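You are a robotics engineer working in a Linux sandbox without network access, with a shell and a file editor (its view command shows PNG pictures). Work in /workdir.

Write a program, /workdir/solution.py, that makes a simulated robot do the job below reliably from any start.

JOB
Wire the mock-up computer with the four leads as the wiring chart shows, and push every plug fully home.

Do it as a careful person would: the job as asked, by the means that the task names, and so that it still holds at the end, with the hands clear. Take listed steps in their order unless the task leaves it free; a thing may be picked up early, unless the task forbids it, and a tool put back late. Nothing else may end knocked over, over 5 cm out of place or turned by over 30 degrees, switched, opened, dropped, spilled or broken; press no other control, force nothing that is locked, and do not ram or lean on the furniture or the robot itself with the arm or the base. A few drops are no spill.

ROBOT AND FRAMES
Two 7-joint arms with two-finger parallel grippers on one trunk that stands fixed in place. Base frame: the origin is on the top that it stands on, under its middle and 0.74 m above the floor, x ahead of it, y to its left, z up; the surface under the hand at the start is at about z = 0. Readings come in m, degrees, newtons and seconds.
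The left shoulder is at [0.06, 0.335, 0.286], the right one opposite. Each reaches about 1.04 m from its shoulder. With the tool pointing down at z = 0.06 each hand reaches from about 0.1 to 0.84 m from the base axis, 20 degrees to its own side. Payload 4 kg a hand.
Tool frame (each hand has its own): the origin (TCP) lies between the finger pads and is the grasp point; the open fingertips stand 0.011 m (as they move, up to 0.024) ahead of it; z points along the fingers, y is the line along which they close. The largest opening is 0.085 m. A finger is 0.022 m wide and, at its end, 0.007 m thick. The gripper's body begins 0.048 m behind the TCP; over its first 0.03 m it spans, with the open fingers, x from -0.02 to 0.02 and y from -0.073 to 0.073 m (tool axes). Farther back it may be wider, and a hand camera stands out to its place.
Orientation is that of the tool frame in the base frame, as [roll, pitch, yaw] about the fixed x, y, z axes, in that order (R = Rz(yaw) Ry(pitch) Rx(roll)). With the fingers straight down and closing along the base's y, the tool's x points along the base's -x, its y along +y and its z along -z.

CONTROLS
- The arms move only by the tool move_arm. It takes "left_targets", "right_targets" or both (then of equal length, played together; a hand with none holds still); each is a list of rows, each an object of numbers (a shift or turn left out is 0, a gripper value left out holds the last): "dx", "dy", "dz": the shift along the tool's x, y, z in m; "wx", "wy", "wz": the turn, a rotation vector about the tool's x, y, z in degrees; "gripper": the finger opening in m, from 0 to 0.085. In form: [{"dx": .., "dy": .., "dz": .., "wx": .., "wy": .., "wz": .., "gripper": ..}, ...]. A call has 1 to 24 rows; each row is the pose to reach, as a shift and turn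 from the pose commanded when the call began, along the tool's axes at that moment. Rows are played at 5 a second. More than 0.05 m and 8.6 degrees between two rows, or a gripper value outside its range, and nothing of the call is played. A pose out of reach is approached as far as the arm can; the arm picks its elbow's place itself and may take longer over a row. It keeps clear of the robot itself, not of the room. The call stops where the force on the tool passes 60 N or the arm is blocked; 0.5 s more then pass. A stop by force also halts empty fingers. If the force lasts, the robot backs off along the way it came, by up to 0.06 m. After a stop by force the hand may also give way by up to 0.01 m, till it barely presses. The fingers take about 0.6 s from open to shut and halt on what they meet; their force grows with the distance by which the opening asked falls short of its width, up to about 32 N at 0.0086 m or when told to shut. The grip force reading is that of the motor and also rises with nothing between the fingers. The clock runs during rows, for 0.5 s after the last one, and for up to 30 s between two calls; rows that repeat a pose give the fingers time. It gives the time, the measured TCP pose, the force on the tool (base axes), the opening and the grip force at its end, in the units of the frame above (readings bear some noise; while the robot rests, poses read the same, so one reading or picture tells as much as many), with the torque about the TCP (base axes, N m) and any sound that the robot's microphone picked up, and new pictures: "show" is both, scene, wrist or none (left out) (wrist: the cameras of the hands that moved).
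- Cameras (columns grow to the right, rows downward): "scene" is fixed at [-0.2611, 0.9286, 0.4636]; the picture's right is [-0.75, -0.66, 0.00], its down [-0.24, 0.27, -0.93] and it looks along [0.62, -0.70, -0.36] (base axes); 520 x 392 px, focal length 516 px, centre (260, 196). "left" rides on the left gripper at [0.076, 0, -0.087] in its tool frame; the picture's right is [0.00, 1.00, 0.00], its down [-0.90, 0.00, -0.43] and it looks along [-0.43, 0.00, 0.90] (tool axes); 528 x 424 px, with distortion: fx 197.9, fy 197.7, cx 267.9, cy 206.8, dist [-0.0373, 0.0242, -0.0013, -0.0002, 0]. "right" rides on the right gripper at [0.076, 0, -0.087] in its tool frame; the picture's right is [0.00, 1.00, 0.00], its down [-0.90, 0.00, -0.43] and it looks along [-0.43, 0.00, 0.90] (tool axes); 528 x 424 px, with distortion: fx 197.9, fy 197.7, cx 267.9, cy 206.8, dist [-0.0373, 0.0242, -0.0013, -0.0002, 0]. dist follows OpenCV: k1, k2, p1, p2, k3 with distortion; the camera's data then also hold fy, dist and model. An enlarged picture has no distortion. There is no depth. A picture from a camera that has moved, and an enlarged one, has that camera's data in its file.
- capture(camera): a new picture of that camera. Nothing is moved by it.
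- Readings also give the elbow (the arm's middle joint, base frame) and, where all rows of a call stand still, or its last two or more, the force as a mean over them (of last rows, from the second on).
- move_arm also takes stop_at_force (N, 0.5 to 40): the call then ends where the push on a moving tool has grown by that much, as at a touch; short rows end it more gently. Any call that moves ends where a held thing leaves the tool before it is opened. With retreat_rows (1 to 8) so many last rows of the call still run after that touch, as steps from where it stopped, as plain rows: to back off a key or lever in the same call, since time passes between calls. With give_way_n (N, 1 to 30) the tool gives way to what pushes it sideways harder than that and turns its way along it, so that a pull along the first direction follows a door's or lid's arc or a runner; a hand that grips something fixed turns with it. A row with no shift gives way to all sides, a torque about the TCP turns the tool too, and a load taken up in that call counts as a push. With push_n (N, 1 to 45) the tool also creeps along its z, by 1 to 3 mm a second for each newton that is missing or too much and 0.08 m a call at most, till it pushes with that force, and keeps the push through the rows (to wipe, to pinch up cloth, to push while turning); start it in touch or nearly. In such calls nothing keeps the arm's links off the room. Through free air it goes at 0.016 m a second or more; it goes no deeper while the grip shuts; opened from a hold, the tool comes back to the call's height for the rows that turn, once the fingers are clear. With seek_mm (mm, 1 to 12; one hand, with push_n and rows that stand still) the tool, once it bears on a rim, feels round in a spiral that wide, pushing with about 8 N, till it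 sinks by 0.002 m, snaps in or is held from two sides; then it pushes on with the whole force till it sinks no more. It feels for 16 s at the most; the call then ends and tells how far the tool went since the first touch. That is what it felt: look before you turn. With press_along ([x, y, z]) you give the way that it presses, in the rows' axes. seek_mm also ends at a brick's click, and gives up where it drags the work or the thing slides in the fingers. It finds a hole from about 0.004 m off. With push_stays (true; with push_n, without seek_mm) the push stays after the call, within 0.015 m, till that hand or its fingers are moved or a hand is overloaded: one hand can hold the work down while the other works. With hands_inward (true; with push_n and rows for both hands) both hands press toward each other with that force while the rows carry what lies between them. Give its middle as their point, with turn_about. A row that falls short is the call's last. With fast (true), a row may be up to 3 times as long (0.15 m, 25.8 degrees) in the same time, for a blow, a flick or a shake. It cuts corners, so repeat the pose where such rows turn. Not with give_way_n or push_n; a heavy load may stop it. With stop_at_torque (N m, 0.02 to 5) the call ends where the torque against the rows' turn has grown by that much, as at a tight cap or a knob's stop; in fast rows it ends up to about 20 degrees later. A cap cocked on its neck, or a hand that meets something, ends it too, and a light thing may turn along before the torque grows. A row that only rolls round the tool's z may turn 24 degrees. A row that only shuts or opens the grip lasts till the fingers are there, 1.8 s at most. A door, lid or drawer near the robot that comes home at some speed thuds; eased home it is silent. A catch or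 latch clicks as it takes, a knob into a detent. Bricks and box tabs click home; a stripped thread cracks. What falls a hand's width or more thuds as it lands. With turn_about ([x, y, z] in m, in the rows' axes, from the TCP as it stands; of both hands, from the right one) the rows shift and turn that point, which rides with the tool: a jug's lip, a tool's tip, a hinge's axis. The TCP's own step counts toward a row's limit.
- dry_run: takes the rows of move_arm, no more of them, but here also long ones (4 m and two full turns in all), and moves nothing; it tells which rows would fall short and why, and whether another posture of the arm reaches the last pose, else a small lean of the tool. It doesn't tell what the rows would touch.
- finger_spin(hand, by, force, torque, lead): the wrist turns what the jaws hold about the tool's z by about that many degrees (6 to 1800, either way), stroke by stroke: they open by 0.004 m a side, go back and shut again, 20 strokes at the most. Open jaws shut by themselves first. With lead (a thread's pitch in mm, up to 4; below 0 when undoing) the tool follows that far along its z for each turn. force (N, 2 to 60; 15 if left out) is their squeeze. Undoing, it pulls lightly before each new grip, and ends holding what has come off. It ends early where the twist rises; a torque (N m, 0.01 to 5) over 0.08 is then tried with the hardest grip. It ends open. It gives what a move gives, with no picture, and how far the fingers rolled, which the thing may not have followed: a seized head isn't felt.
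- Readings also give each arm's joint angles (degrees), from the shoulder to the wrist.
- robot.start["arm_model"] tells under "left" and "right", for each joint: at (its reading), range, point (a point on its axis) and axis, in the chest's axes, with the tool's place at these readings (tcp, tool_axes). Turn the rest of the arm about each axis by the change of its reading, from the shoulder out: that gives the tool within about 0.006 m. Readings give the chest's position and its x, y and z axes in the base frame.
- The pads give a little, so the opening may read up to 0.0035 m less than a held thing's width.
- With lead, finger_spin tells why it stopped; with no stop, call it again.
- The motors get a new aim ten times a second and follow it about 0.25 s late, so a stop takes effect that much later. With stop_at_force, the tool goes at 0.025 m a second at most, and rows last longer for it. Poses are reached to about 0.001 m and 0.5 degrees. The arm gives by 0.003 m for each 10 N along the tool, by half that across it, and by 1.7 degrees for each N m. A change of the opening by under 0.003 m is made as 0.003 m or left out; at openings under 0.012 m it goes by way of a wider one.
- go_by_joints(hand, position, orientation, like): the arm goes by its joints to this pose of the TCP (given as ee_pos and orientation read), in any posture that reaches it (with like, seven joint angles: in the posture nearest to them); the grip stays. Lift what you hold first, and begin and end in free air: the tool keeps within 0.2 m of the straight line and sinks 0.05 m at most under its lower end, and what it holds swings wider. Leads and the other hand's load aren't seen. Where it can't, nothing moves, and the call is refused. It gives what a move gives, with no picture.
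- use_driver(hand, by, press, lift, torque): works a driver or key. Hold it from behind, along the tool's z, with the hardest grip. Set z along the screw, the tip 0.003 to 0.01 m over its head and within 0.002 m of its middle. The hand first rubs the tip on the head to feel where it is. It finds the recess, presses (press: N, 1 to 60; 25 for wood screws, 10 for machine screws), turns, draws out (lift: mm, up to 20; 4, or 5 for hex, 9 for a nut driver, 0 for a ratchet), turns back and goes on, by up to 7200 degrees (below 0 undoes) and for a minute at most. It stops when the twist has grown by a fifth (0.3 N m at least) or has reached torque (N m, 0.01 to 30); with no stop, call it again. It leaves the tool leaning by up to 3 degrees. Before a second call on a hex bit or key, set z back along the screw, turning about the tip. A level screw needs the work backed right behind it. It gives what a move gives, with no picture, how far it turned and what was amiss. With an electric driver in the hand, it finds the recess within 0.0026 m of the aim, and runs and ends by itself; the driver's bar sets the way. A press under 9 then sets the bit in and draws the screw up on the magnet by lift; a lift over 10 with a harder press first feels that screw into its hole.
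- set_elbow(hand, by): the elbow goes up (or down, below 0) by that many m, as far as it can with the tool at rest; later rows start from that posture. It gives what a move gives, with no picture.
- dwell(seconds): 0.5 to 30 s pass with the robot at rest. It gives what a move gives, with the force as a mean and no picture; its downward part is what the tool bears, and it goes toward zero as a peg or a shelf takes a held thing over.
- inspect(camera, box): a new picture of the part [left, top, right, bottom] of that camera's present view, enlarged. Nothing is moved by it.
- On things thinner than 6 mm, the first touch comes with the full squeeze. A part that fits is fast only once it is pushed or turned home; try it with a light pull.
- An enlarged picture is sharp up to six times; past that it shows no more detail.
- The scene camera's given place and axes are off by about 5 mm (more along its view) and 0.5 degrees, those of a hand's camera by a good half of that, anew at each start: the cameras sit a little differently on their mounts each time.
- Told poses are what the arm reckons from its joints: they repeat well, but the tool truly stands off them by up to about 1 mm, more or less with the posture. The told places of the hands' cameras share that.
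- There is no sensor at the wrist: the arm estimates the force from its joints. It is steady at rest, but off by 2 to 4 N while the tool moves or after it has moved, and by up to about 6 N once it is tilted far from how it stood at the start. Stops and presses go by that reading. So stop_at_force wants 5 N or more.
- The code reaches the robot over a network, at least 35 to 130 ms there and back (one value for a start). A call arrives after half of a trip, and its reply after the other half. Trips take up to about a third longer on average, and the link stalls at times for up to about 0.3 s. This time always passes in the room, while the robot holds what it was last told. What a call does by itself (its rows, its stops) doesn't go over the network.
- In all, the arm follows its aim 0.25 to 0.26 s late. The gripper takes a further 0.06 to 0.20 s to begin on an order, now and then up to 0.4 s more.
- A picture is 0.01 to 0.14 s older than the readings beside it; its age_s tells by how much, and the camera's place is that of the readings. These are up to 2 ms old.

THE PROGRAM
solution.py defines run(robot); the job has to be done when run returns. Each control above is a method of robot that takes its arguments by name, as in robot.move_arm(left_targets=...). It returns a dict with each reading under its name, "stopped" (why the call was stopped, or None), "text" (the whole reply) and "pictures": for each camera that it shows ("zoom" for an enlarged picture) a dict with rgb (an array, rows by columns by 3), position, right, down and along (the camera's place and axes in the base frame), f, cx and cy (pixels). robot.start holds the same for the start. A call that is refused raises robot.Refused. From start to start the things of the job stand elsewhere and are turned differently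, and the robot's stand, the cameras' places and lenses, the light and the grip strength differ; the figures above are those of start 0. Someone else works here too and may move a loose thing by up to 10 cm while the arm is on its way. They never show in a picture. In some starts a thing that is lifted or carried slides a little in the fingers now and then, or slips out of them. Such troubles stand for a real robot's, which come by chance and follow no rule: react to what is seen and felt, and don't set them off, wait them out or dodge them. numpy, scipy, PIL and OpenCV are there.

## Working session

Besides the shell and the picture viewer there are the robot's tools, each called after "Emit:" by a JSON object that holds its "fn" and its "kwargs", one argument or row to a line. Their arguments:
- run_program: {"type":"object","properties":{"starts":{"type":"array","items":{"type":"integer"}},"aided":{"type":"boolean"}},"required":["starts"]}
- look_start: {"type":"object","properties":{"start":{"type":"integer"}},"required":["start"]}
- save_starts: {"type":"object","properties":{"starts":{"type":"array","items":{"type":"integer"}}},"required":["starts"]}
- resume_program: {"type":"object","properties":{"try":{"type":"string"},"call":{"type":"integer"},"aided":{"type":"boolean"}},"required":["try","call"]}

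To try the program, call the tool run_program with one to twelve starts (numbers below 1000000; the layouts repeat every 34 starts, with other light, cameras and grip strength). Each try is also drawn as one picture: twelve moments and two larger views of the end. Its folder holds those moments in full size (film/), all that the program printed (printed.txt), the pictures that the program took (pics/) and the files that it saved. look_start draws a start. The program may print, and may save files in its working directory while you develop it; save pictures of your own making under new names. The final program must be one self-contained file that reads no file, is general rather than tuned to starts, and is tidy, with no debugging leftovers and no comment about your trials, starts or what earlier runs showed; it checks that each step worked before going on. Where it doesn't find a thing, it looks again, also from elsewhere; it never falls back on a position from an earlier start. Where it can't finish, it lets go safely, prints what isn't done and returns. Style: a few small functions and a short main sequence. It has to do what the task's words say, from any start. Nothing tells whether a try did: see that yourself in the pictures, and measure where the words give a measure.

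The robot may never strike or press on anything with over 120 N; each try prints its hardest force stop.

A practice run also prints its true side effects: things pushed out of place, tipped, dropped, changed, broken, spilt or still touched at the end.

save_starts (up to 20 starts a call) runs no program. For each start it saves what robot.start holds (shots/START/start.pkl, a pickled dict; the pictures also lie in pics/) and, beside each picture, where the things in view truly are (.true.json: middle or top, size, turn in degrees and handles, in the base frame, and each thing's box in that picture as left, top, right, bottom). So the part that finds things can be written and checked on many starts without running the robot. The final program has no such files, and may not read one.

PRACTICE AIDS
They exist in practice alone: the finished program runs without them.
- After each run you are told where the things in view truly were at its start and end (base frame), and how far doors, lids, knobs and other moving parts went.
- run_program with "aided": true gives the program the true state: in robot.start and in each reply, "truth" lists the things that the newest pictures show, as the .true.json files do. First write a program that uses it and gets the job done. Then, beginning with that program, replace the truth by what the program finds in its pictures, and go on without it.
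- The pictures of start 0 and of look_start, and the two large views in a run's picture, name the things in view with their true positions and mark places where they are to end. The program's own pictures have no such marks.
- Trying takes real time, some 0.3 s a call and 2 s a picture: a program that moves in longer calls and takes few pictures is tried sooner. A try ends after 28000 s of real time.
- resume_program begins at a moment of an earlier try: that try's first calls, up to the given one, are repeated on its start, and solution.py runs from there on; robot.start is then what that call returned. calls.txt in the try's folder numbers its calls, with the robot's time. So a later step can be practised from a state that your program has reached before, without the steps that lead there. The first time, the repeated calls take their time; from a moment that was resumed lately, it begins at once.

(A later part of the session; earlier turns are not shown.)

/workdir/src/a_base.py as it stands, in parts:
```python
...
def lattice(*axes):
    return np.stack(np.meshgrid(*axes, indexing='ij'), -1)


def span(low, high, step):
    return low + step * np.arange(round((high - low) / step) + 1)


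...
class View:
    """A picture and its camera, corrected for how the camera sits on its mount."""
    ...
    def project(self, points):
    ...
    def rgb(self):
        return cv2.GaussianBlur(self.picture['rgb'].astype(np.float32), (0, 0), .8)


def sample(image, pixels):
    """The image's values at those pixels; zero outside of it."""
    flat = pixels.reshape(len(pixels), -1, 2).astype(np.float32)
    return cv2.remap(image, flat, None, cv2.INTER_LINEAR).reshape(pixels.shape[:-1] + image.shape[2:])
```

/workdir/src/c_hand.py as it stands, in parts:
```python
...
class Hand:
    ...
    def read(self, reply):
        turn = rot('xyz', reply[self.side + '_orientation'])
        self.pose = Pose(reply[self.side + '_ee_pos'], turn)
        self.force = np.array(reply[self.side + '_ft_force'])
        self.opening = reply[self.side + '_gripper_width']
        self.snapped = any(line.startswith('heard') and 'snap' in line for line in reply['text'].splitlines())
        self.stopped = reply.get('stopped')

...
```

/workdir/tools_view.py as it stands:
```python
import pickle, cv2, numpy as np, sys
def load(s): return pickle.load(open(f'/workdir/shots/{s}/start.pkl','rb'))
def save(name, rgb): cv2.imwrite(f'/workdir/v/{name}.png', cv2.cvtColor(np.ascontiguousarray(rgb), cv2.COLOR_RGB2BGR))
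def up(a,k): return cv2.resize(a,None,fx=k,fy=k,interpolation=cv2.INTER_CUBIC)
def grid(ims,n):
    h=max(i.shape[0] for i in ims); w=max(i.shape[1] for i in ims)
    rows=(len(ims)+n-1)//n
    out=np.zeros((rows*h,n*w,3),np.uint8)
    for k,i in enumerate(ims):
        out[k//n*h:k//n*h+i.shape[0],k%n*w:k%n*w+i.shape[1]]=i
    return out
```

Emit:
{"fn": "run_program", "kwargs": {
  "starts": [1,2,4,14,15,24,25,33],
  "aided": true
}}

```text
start 1: the program ran to its end; ended at 31 s after 15 calls; force stops 0; side effects: none; picture: runs/012_start1/film.png
truly, at the start (base frame, m): yellow video lead middle [0.21, 0.575, 0.004]; yellow video plug middle [0.322, 0.556, 0.006], turned -116.0 degrees; yellow video plug middle [0.264, 0.48, 0.006], turned -131.0 degrees; red power lead middle [0.264, 0.496, 0.003]; red power plug middle [0.368, 0.506, 0.006], turned -107.0 degrees; red power plug middle [0.359, 0.441, 0.006], turned -102.0 degrees; green audio lead middle [0.194, 0.257, 0.003]; green audio plug middle [0.282, 0.321, 0.006], turned -71.0 degrees; green audio plug middle [0.303, 0.26, 0.006], turned -71.0 degrees; blue usb lead middle [0.215, 0.14, 0.003]; blue usb plug middle [0.317, 0.17, 0.005], turned -91.0 degrees; blue usb plug middle [0.316, 0.106, 0.005], turned -91.0 degrees; wiring chart middle [0.598, 0.335, 0.255], turned -90.0 degrees; yellow keycap middle [0.36, -0.04, 0.016], turned -90.0 degrees; red keycap middle [0.31, -0.04, 0.016], turned -90.0 degrees; green keycap middle [0.36, -0.09, 0.016], turned -90.0 degrees
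truly, at the end (base frame, m): yellow video lead middle [0.21, 0.575, 0.004]; yellow video plug middle [0.322, 0.556, 0.006], turned -116.0 degrees; yellow video plug middle [0.264, 0.48, 0.006], turned -131.0 degrees; red power lead middle [0.264, 0.496, 0.003]; red power plug middle [0.368, 0.506, 0.006], turned -107.0 degrees; red power plug middle [0.359, 0.441, 0.006], turned -102.0 degrees; green audio lead middle [0.194, 0.257, 0.003]; green audio plug middle [0.282, 0.321, 0.006], turned -71.0 degrees; green audio plug middle [0.303, 0.26, 0.006], turned -71.0 degrees; blue usb lead middle [0.215, 0.14, 0.003]; blue usb plug middle [0.317, 0.17, 0.005], turned -91.0 degrees; blue usb plug middle [0.316, 0.106, 0.005], turned -91.0 degrees; wiring chart middle [0.598, 0.335, 0.255], turned -90.0 degrees; card cage middle [0.29, -0.67, 0.058], turned -90.0 degrees; blue kit board middle [0.305, -0.67, 0.012], turned -90.0 degrees
3 [0.8, 21.3, -64.3, 88.6, -160.3, -82.3, -66.3]
True 1 True True [0.42  0.335 0.   ] [-69.5, 40.2, -110.4, 114.9, -142.9, -83.3, -51.4]

start 2: the program ran to its end; ended at 30 s after 15 calls; force stops 0; side effects: none; picture: runs/012_start2/film.png
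truly, at the start (base frame, m): yellow video lead middle [0.2, 0.158, 0.003]; yellow video plug middle [0.265, 0.243, 0.006], turned -55.0 degrees; yellow video plug middle [0.302, 0.191, 0.006], turned -55.0 degrees; red power lead middle [0.266, 0.004, 0.003]; red power plug middle [0.335, 0.086, 0.006], turned -58.0 degrees; red power plug middle [0.37, 0.032, 0.006], turned -57.0 degrees; green audio lead middle [0.203, -0.045, 0.004]; green audio plug middle [0.306, 0.007, 0.006], turned -78.0 degrees; green audio plug middle [0.305, -0.065, 0.006], turned -77.0 degrees; blue usb lead middle [0.266, -0.153, 0.003]; blue usb plug middle [0.372, -0.142, 0.005], turned -101.0 degrees; blue usb plug middle [0.359, -0.205, 0.005], turned -101.0 degrees; wiring chart middle [0.598, 0.035, 0.255], turned -90.0 degrees; green key switch middle [0.255, -0.318, 0.019], turned -90.0 degrees; yellow keycap middle [0.36, -0.34, 0.016], turned -90.0 degrees; red keycap middle [0.31, -0.34, 0.016], turned -90.0 degrees
truly, at the end (base frame, m): yellow video lead middle [0.2, 0.158, 0.003]; yellow video plug middle [0.265, 0.243, 0.006], turned -55.0 degrees; yellow video plug middle [0.302, 0.191, 0.006], turned -55.0 degrees; red power lead middle [0.266, 0.004, 0.003]; red power plug middle [0.335, 0.086, 0.006], turned -58.0 degrees; red power plug middle [0.37, 0.032, 0.006], turned -57.0 degrees; green audio lead middle [0.203, -0.045, 0.004]; green audio plug middle [0.306, 0.007, 0.006], turned -78.0 degrees; green audio plug middle [0.305, -0.065, 0.006], turned -77.0 degrees; blue usb lead middle [0.266, -0.153, 0.003]; blue usb plug middle [0.372, -0.142, 0.005], turned -101.0 degrees; blue usb plug middle [0.359, -0.205, 0.005], turned -101.0 degrees; wiring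 chart middle [0.598, 0.035, 0.255], turned -90.0 degrees; keypad case middle [0.305, -0.52, 0.027], turned -90.0 degrees; yellow key switch middle [0.255, -0.399, 0.019], turned -90.0 degrees; teal kit board middle [0.305, -0.52, 0.008], turned -90.0 degrees
3 [1.1, 21.4, -64.1, 88.5, -160.4, -82.3, -66.2]
True 1 True True [0.42  0.035 0.   ] [2.1, 28.9, -68.4, 95.2, -152.5, -75.0, -75.3]

start 4: the program ran to its end; ended at 41 s after 27 calls; force stops 0; side effects: none; picture: runs/012_start4/film.png
truly, at the start (base frame, m): yellow video lead middle [0.258, 0.457, 0.003]; yellow video plug middle [0.364, 0.446, 0.006], turned -114.0 degrees; yellow video plug middle [0.338, 0.387, 0.006], turned -114.0 degrees; red power lead middle [0.25, 0.291, 0.003]; red power plug middle [0.351, 0.328, 0.006], turned -88.0 degrees; red power plug middle [0.354, 0.264, 0.006], turned -88.0 degrees; green audio lead middle [0.237, 0.182, 0.003]; green audio plug middle [0.338, 0.223, 0.006], turned -85.0 degrees; green audio plug middle [0.344, 0.159, 0.006], turned -85.0 degrees; blue usb lead middle [0.306, 0.114, 0.003]; blue usb plug middle [0.416, 0.127, 0.005], turned -108.0 degrees; blue usb plug middle [0.396, 0.066, 0.005], turned -108.0 degrees; green key switch middle [0.305, -0.118, 0.019], turned -90.0 degrees; red keycap middle [0.36, -0.14, 0.016], turned -90.0 degrees; yellow keycap middle [0.41, -0.14, 0.016], turned -90.0 degrees; red key switch middle [0.305, -0.145, 0.019], turned -90.0 degrees
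truly, at the end (base frame, m): yellow video lead middle [0.258, 0.457, 0.003]; yellow video plug middle [0.364, 0.446, 0.006], turned -114.0 degrees; yellow video plug middle [0.338, 0.387, 0.006], turned -114.0 degrees; red power lead middle [0.25, 0.291, 0.003]; red power plug middle [0.351, 0.328, 0.006], turned -88.0 degrees; red power plug middle [0.354, 0.264, 0.006], turned -88.0 degrees; green audio lead middle [0.237, 0.182, 0.003]; green audio plug middle [0.338, 0.223, 0.006], turned -85.0 degrees; green audio plug middle [0.344, 0.159, 0.006], turned -85.0 degrees; blue usb lead middle [0.306, 0.114, 0.003]; blue usb plug middle [0.416, 0.127, 0.005], turned -108.0 degrees; blue usb plug middle [0.396, 0.066, 0.005], turned -108.0 degrees; yellow keycap middle [0.41, -0.14, 0.016], turned -90.0 degrees; wiring chart middle [0.648, 0.235, 0.255], turned -90.0 degrees; red keycap middle [0.36, -0.14, 0.016], turned -90.0 degrees; green key switch middle [0.305, -0.118, 0.019], turned -90.0 degrees
3 [0.5, 21.6, -64.9, 88.6, -160.2, -82.3, -66.3]
True 1 True True [0.47  0.235 0.   ] [-44.2, 31.1, -89.5, 105.8, -148.3, -76.3, -53.7]

start 14: the program ran to its end; ended at 37 s after 21 calls; force stops 0; side effects: none; picture: runs/012_start14/film.png
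truly, at the start (base frame, m): yellow video lead middle [0.279, 0.385, 0.003]; yellow video plug middle [0.384, 0.406, 0.006], turned -96.0 degrees; yellow video plug middle [0.377, 0.342, 0.006], turned -96.0 degrees; red power lead middle [0.271, 0.233, 0.003]; red power plug middle [0.368, 0.278, 0.006], turned -83.0 degrees; red power plug middle [0.377, 0.214, 0.006], turned -83.0 degrees; green audio lead middle [0.293, 0.108, 0.003]; green audio plug middle [0.381, 0.172, 0.006], turned -72.0 degrees; green audio plug middle [0.402, 0.112, 0.006], turned -70.0 degrees; blue usb lead middle [0.249, -0.006, 0.003]; blue usb plug middle [0.334, 0.049, 0.005], turned -73.0 degrees; blue usb plug middle [0.357, 0.003, 0.005], turned -76.0 degrees; wiring chart middle [0.648, 0.185, 0.255], turned -90.0 degrees; yellow keycap middle [0.41, -0.19, 0.016], turned -90.0 degrees; green key switch middle [0.305, -0.168, 0.019], turned -90.0 degrees; red keycap middle [0.36, -0.19, 0.016], turned -90.0 degrees
truly, at the end (base frame, m): yellow video lead middle [0.279, 0.385, 0.003]; yellow video plug middle [0.384, 0.406, 0.006], turned -96.0 degrees; yellow video plug middle [0.377, 0.342, 0.006], turned -96.0 degrees; red power lead middle [0.271, 0.233, 0.003]; red power plug middle [0.368, 0.278, 0.006], turned -83.0 degrees; red power plug middle [0.377, 0.214, 0.006], turned -83.0 degrees; green audio lead middle [0.293, 0.108, 0.003]; green audio plug middle [0.381, 0.172, 0.006], turned -72.0 degrees; green audio plug middle [0.402, 0.112, 0.006], turned -70.0 degrees; blue usb lead middle [0.249, -0.006, 0.003]; blue usb plug middle [0.334, 0.049, 0.005], turned -73.0 degrees; blue usb plug middle [0.357, 0.003, 0.005], turned -76.0 degrees; green key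 switch middle [0.305, -0.168, 0.019], turned -90.0 degrees; yellow keycap middle [0.41, -0.19, 0.016], turned -90.0 degrees; red keycap middle [0.36, -0.19, 0.016], turned -90.0 degrees; red key switch middle [0.305, -0.195, 0.019], turned -90.0 degrees
3 [1.0, 21.4, -64.1, 88.5, -160.5, -82.3, -66.0]
True 1 True True [0.47  0.185 0.   ] [-32.5, 29.6, -83.6, 103.1, -149.7, -75.6, -58.5]

start 15: the program ran to its end; ended at 37 s after 21 calls; force stops 0; side effects: none; picture: runs/012_start15/film.png
truly, at the start (base frame, m): yellow video lead middle [0.142, 0.557, 0.003]; yellow video plug middle [0.248, 0.547, 0.006], turned -112.0 degrees; yellow video plug middle [0.223, 0.488, 0.006], turned -112.0 degrees; red power lead middle [0.214, 0.397, 0.003]; red power plug middle [0.31, 0.444, 0.006], turned -81.0 degrees; red power plug middle [0.319, 0.381, 0.006], turned -81.0 degrees; green audio lead middle [0.205, 0.238, 0.003]; green audio plug middle [0.311, 0.273, 0.006], turned -86.0 degrees; green audio plug middle [0.308, 0.209, 0.006], turned -87.0 degrees; blue usb lead middle [0.219, 0.191, 0.004]; blue usb plug middle [0.318, 0.155, 0.005], turned -125.0 degrees; blue usb plug middle [0.283, 0.103, 0.005], turned -128.0 degrees; yellow keycap middle [0.31, -0.04, 0.016], turned -90.0 degrees; red keycap middle [0.26, -0.04, 0.016], turned -90.0 degrees; green keycap middle [0.31, -0.09, 0.016], turned -90.0 degrees; wiring chart middle [0.548, 0.335, 0.255], turned -90.0 degrees
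truly, at the end (base frame, m): yellow video lead middle [0.142, 0.557, 0.003]; yellow video plug middle [0.248, 0.547, 0.006], turned -112.0 degrees; yellow video plug middle [0.223, 0.488, 0.006], turned -112.0 degrees; red power lead middle [0.214, 0.397, 0.003]; red power plug middle [0.31, 0.444, 0.006], turned -81.0 degrees; red power plug middle [0.319, 0.381, 0.006], turned -81.0 degrees; green audio lead middle [0.205, 0.238, 0.003]; green audio plug middle [0.311, 0.273, 0.006], turned -86.0 degrees; green audio plug middle [0.308, 0.209, 0.006], turned -87.0 degrees; blue usb lead middle [0.219, 0.191, 0.004]; blue usb plug middle [0.318, 0.155, 0.005], turned -125.0 degrees; blue usb plug middle [0.283, 0.103, 0.005], turned -128.0 degrees; wiring chart middle [0.548, 0.335, 0.255], turned -90.0 degrees; card cage middle [0.24, -0.67, 0.058], turned -90.0 degrees; blue kit board middle [0.255, -0.67, 0.012], turned -90.0 degrees; oak retaining bar middle [0.34, -0.67, 0.015], turned -90.0 degrees
3 [0.6, 21.1, -63.9, 88.8, -160.9, -81.8, -65.7]
True 1 True True [0.37  0.335 0.   ] [82.7, -28.3, 55.2, 123.1, -156.5, -75.7, -37.2]

start 24: the program ran to its end; ended at 41 s after 27 calls; force stops 0; side effects: none; picture: runs/012_start24/film.png
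truly, at the start (base frame, m): yellow video lead middle [0.193, 0.147, 0.003]; yellow video plug middle [0.254, 0.234, 0.006], turned -53.0 degrees; yellow video plug middle [0.293, 0.183, 0.006], turned -53.0 degrees; red power lead middle [0.268, 0.132, 0.004]; red power plug middle [0.362, 0.192, 0.006], turned -88.0 degrees; red power plug middle [0.365, 0.129, 0.006], turned -88.0 degrees; green audio lead middle [0.226, 0.008, 0.003]; green audio plug middle [0.331, 0.039, 0.006], turned -91.0 degrees; green audio plug middle [0.33, -0.025, 0.006], turned -91.0 degrees; blue usb lead middle [0.2, -0.155, 0.003]; blue usb plug middle [0.286, -0.091, 0.005], turned -71.0 degrees; blue usb plug middle [0.307, -0.152, 0.005], turned -71.0 degrees; wiring chart middle [0.598, 0.035, 0.255], turned -90.0 degrees; green key switch middle [0.255, -0.318, 0.019], turned -90.0 degrees; yellow keycap middle [0.36, -0.34, 0.016], turned -90.0 degrees; red keycap middle [0.31, -0.34, 0.016], turned -90.0 degrees
truly, at the end (base frame, m): yellow video lead middle [0.193, 0.147, 0.003]; yellow video plug middle [0.254, 0.234, 0.006], turned -53.0 degrees; yellow video plug middle [0.293, 0.183, 0.006], turned -53.0 degrees; red power lead middle [0.268, 0.132, 0.004]; red power plug middle [0.362, 0.192, 0.006], turned -88.0 degrees; red power plug middle [0.365, 0.129, 0.006], turned -88.0 degrees; green audio lead middle [0.226, 0.008, 0.003]; green audio plug middle [0.331, 0.039, 0.006], turned -91.0 degrees; green audio plug middle [0.33, -0.025, 0.006], turned -91.0 degrees; blue usb lead middle [0.2, -0.155, 0.003]; blue usb plug middle [0.286, -0.091, 0.005], turned -71.0 degrees; blue usb plug middle [0.307, -0.152, 0.005], turned -71.0 degrees; green key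 switch middle [0.255, -0.318, 0.019], turned -90.0 degrees; yellow keycap middle [0.36, -0.34, 0.016], turned -90.0 degrees; red keycap middle [0.31, -0.34, 0.016], turned -90.0 degrees; red key switch middle [0.255, -0.345, 0.019], turned -90.0 degrees
3 [0.5, 21.8, -64.8, 88.3, -160.3, -82.6, -66.2]
True 1 True True [0.42  0.035 0.   ] [2.2, 29.3, -69.0, 95.2, -151.6, -75.3, -76.4]

start 25: the program ran to its end; ended at 45 s after 33 calls; force stops 0; side effects: none; picture: runs/012_start25/film.png
truly, at the start (base frame, m): yellow video lead middle [0.192, 0.348, 0.003]; yellow video plug middle [0.278, 0.411, 0.006], turned -71.0 degrees; yellow video plug middle [0.299, 0.351, 0.006], turned -71.0 degrees; red power lead middle [0.188, 0.244, 0.004]; red power plug middle [0.28, 0.3, 0.006], turned -77.0 degrees; red power plug middle [0.295, 0.237, 0.006], turned -77.0 degrees; green audio lead middle [0.119, 0.216, 0.003]; green audio plug middle [0.223, 0.249, 0.006], turned -90.0 degrees; green audio plug middle [0.223, 0.185, 0.006], turned -90.0 degrees; blue usb lead middle [0.195, -0.006, 0.003]; blue usb plug middle [0.28, 0.059, 0.005], turned -70.0 degrees; blue usb plug middle [0.302, -0.001, 0.005], turned -70.0 degrees; wiring chart middle [0.548, 0.185, 0.255], turned -90.0 degrees; yellow keycap middle [0.31, -0.19, 0.016], turned -90.0 degrees; red keycap middle [0.26, -0.19, 0.016], turned -90.0 degrees; green key switch middle [0.205, -0.168, 0.019], turned -90.0 degrees
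truly, at the end (base frame, m): yellow video lead middle [0.192, 0.348, 0.003]; yellow video plug middle [0.278, 0.411, 0.006], turned -71.0 degrees; yellow video plug middle [0.299, 0.351, 0.006], turned -71.0 degrees; red power lead middle [0.188, 0.244, 0.004]; red power plug middle [0.28, 0.3, 0.006], turned -77.0 degrees; red power plug middle [0.295, 0.237, 0.006], turned -77.0 degrees; green audio lead middle [0.119, 0.216, 0.003]; green audio plug middle [0.223, 0.249, 0.006], turned -90.0 degrees; green audio plug middle [0.223, 0.185, 0.006], turned -90.0 degrees; blue usb lead middle [0.195, -0.006, 0.003]; blue usb plug middle [0.28, 0.059, 0.005], turned -70.0 degrees; blue usb plug middle [0.302, -0.001, 0.005], turned -70.0 degrees; yellow keycap middle [0.31, -0.19, 0.016], turned -90.0 degrees; red keycap middle [0.26, -0.19, 0.016], turned -90.0 degrees; green key switch middle [0.205, -0.168, 0.019], turned -90.0 degrees; red key switch middle [0.205, -0.195, 0.019], turned -90.0 degrees
3 [0.6, 21.8, -64.9, 88.5, -160.1, -82.5, -66.5]
True 1 True True [0.37  0.185 0.   ] [-51.4, 19.1, -102.8, 115.5, -160.0, -70.2, -59.5]

start 33: the program ran to its end; ended at 31 s after 15 calls; force stops 0; side effects: none; picture: runs/012_start33/film.png
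truly, at the start (base frame, m): yellow video lead middle [0.261, 0.186, 0.003]; yellow video plug middle [0.352, 0.241, 0.006], turned -76.0 degrees; yellow video plug middle [0.367, 0.179, 0.006], turned -76.0 degrees; red power lead middle [0.202, 0.043, 0.003]; red power plug middle [0.28, 0.116, 0.006], turned -63.0 degrees; red power plug middle [0.308, 0.059, 0.006], turned -66.0 degrees; green audio lead middle [0.258, 0.022, 0.004]; green audio plug middle [0.363, -0.006, 0.006], turned -122.0 degrees; green audio plug middle [0.329, -0.06, 0.006], turned -122.0 degrees; blue usb lead middle [0.197, -0.203, 0.003]; blue usb plug middle [0.279, -0.135, 0.005], turned -68.0 degrees; blue usb plug middle [0.304, -0.194, 0.005], turned -68.0 degrees; wiring chart middle [0.601, 0.025, 0.255], turned -90.0 degrees
truly, at the end (base frame, m): yellow video lead middle [0.261, 0.186, 0.003]; yellow video plug middle [0.352, 0.241, 0.006], turned -76.0 degrees; yellow video plug middle [0.367, 0.179, 0.006], turned -76.0 degrees; red power lead middle [0.202, 0.043, 0.003]; red power plug middle [0.28, 0.116, 0.006], turned -63.0 degrees; red power plug middle [0.308, 0.059, 0.006], turned -66.0 degrees; green audio lead middle [0.258, 0.022, 0.004]; green audio plug middle [0.363, -0.006, 0.006], turned -122.0 degrees; green audio plug middle [0.329, -0.06, 0.006], turned -122.0 degrees; blue usb lead middle [0.197, -0.203, 0.003]; blue usb plug middle [0.279, -0.135, 0.005], turned -68.0 degrees; blue usb plug middle [0.304, -0.194, 0.005], turned -68.0 degrees; wiring chart middle [0.601, 0.025, 0.255], turned -90.0 degrees; keypad case middle [0.305, -0.52, 0.027], turned -90.0 degrees; yellow key switch middle [0.255, -0.399, 0.019], turned -90.0 degrees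; teal kit board middle [0.305, -0.52, 0.008], turned -90.0 degrees
3 [0.9, 21.2, -63.9, 88.5, -160.6, -82.2, -66.0]
True 1 True True [0.423 0.025 0.   ] [4.6, 30.2, -67.3, 93.2, -151.7, -76.2, -76.4]
```

```bash
cd /workdir && cat > lg.py <<'EOF'
import pickle,cv2,numpy as np,glob
from tools_view import save,grid
np.set_printoptions(precision=3,suppress=True,linewidth=200)
def log(d):
    L=pickle.load(open(d+'/log.pkl','rb'))
    for e in L:
        if 'picture' in e: e['picture']['rgb']=cv2.imdecode(e['picture']['rgb'],1)
    return L
def runs(n): return sorted(glob.glob('runs/%03d_start*'%n),key=lambda d:int(d.split('start')[1]))
EOF
python - <<'EOF'
from lg import *
ims=[]
for d in runs(12):
    L=log(d)
    ims+=[cv2.resize(e['picture']['rgb'][::-1,::-1],None,fx=.6,fy=.6,interpolation=cv2.INTER_AREA) for e in [L[0],L[3],L[2],L[4],L[5]]]
save('a',grid(ims[:30],5))
EOF
```

```text
(no output)
```

View /workdir/v/a.png

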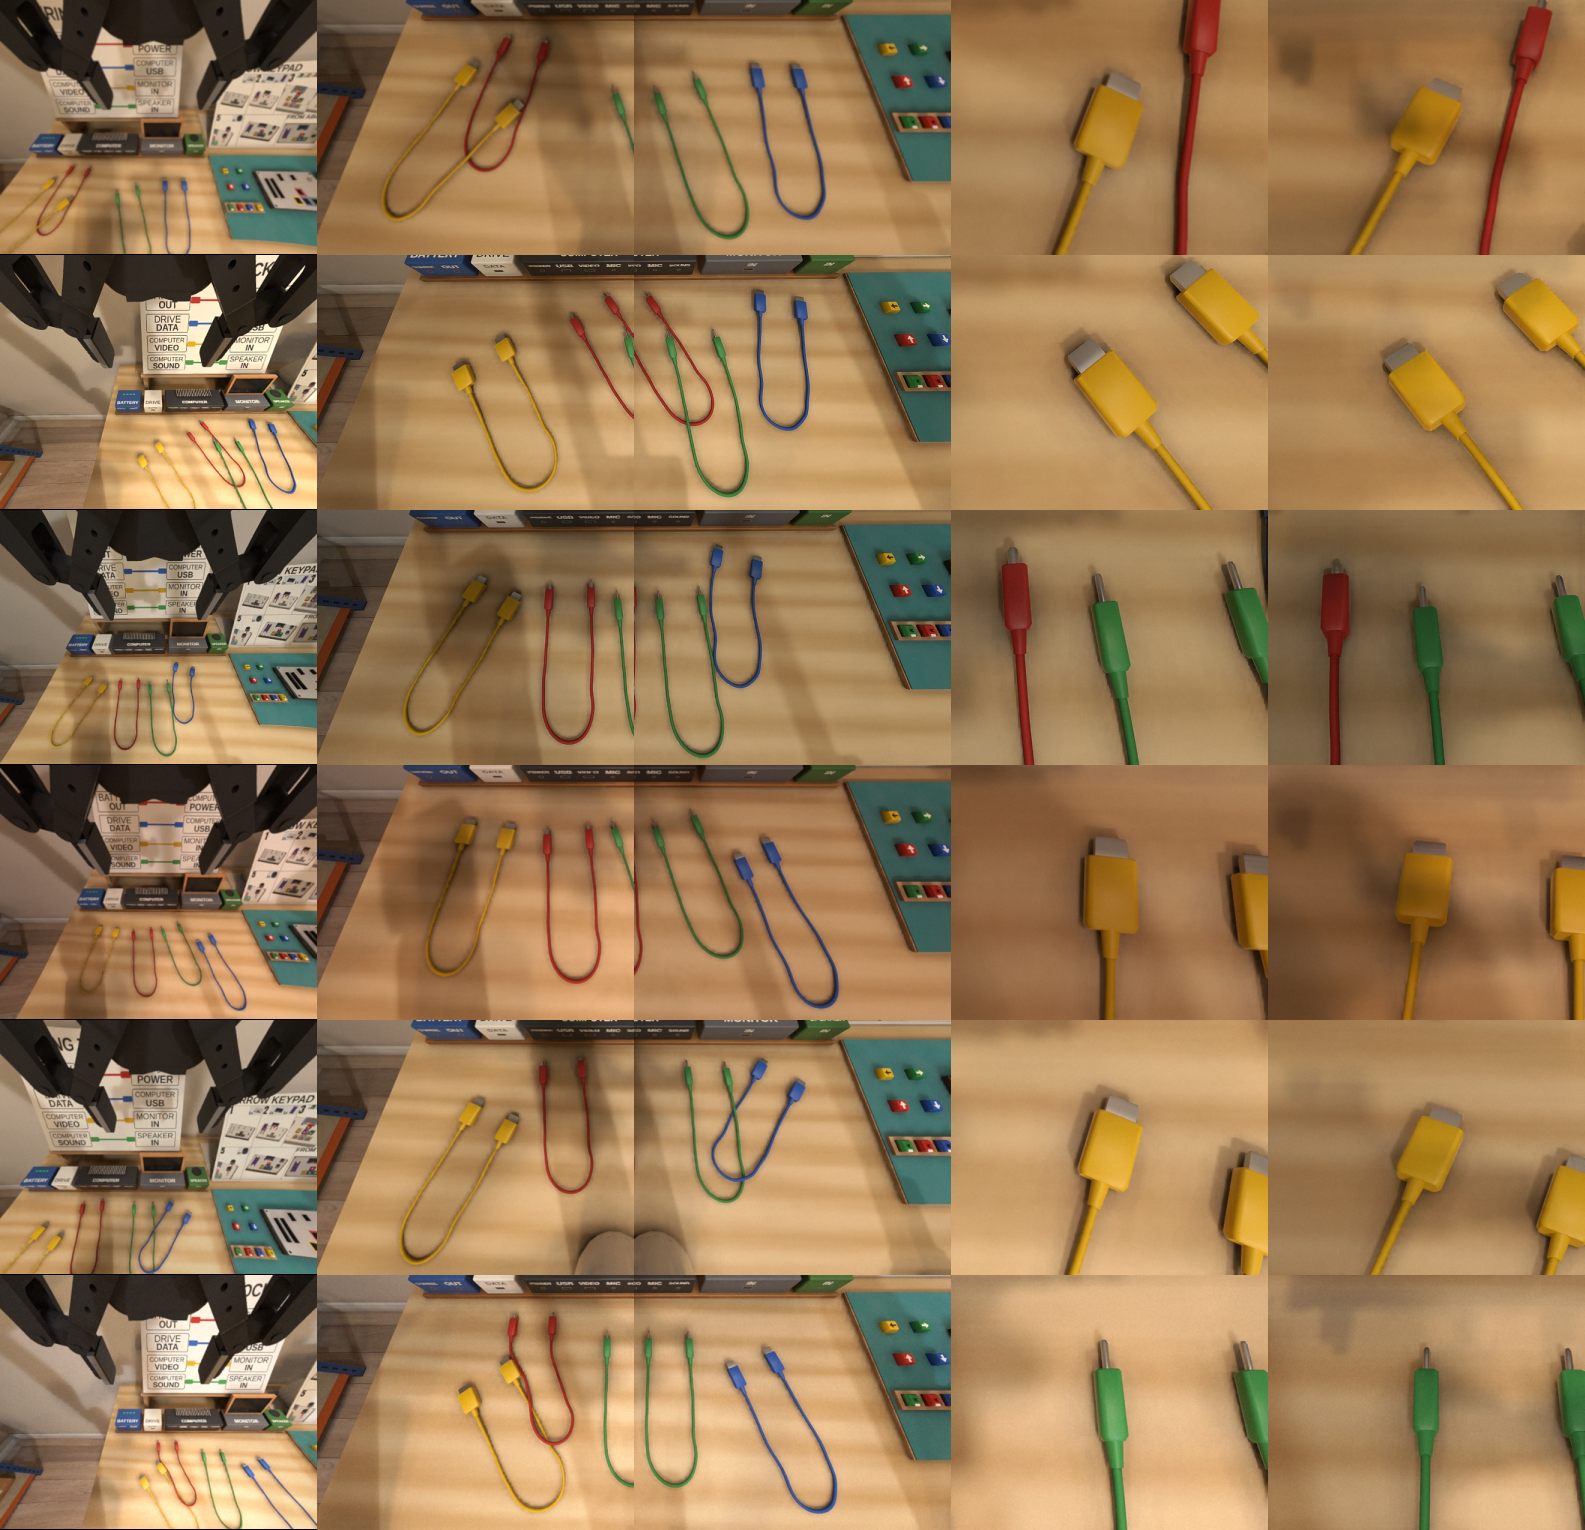

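```bash
cd /workdir && cat > t8.py <<'EOF'
from lg import *
exec(open('src/a_base.py').read())
H={}
tiles=[]
for d in runs(12):
    L=log(d); t=[t for e in L for t in e['truth'] if 'chart' in t['name']][0]; O=np.array(t['centre'])*[1,1,0]-[.178,0,0]
    P=O+lattice(span(-.25,-.02,.001),span(-.32,.33,.001),[.005])[:,:,0]
    px=[]
    for e in L[2:]:
        v=View(e['picture'],np.zeros(6)); im=sample(v.rgb(),v.project(P)); ok=sample(np.ones(v.picture['rgb'].shape[:2],np.float32),v.project(P))>.99; px.append(im[ok])
    wood=np.median(np.concatenate(px[:2]),0); print(d,wood,wood/wood[0],[ (np.median(p,0)/np.median(p,0)[0]).round(2)[1:].tolist() for p in px[2:5]])
    a=np.concatenate(px); n=np.log((a+4)/wood); u,v=n[:,1]-n[:,0],n[:,2]-n[:,1]
    ij=np.c_[(2-v)*95,(u+2)*95].clip(0,379).astype(int)
    im=np.zeros((380,380,3)); c=np.zeros((380,380)); np.add.at(im,(ij[:,0],ij[:,1]),a); np.add.at(c,(ij[:,0],ij[:,1]),1)
    im=np.where(c[...,None]>0,im/np.maximum(c,1)[...,None],255)
    for k in np.arange(-2,2,.5): im[int((k+2)*95),::3]=0; im[::3,int((k+2)*95)]=0
    tiles.append(im.astype(np.uint8))
save('a',grid(tiles,4))
EOF
python t8.py
```

```text
runs/012_start1 [158.283 119.805  76.672] [1.    0.757 0.484] [[0.75, 0.46000000834465027], [0.7300000190734863, 0.4399999976158142], [0.7300000190734863, 0.46000000834465027]]
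runs/012_start2 [171.9   134.995  88.694] [1.    0.785 0.516] [[0.7799999713897705, 0.5], [0.7799999713897705, 0.49000000953674316], [0.7699999809265137, 0.47999998927116394]]
runs/012_start4 [143.621 114.057  77.671] [1.    0.794 0.541] [[0.7900000214576721, 0.5299999713897705], [0.800000011920929, 0.5400000214576721], [0.800000011920929, 0.550000011920929]]
runs/012_start14 [162.978 117.223  78.291] [1.    0.719 0.48 ] [[0.7099999785423279, 0.44999998807907104], [0.6800000071525574, 0.4099999964237213], [0.699999988079071, 0.4399999976158142]]
runs/012_start15 [184.932 145.409  97.842] [1.    0.786 0.529] [[0.7900000214576721, 0.5299999713897705], [0.7699999809265137, 0.5], [0.7799999713897705, 0.5099999904632568]]
runs/012_start24 [204.45  161.737 113.376] [1.    0.791 0.555] [[0.800000011920929, 0.5699999928474426], [0.7900000214576721, 0.550000011920929], [0.7900000214576721, 0.550000011920929]]
runs/012_start25 [141.649 109.146  73.608] [1.    0.771 0.52 ] [[0.7799999713897705, 0.5299999713897705], [0.7699999809265137, 0.5], [0.7599999904632568, 0.5]]
runs/012_start33 [161.332 133.264  89.326] [1.    0.826 0.554] [[0.8299999833106995, 0.550000011920929], [0.8100000023841858, 0.5099999904632568], [0.800000011920929, 0.5099999904632568]]
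```

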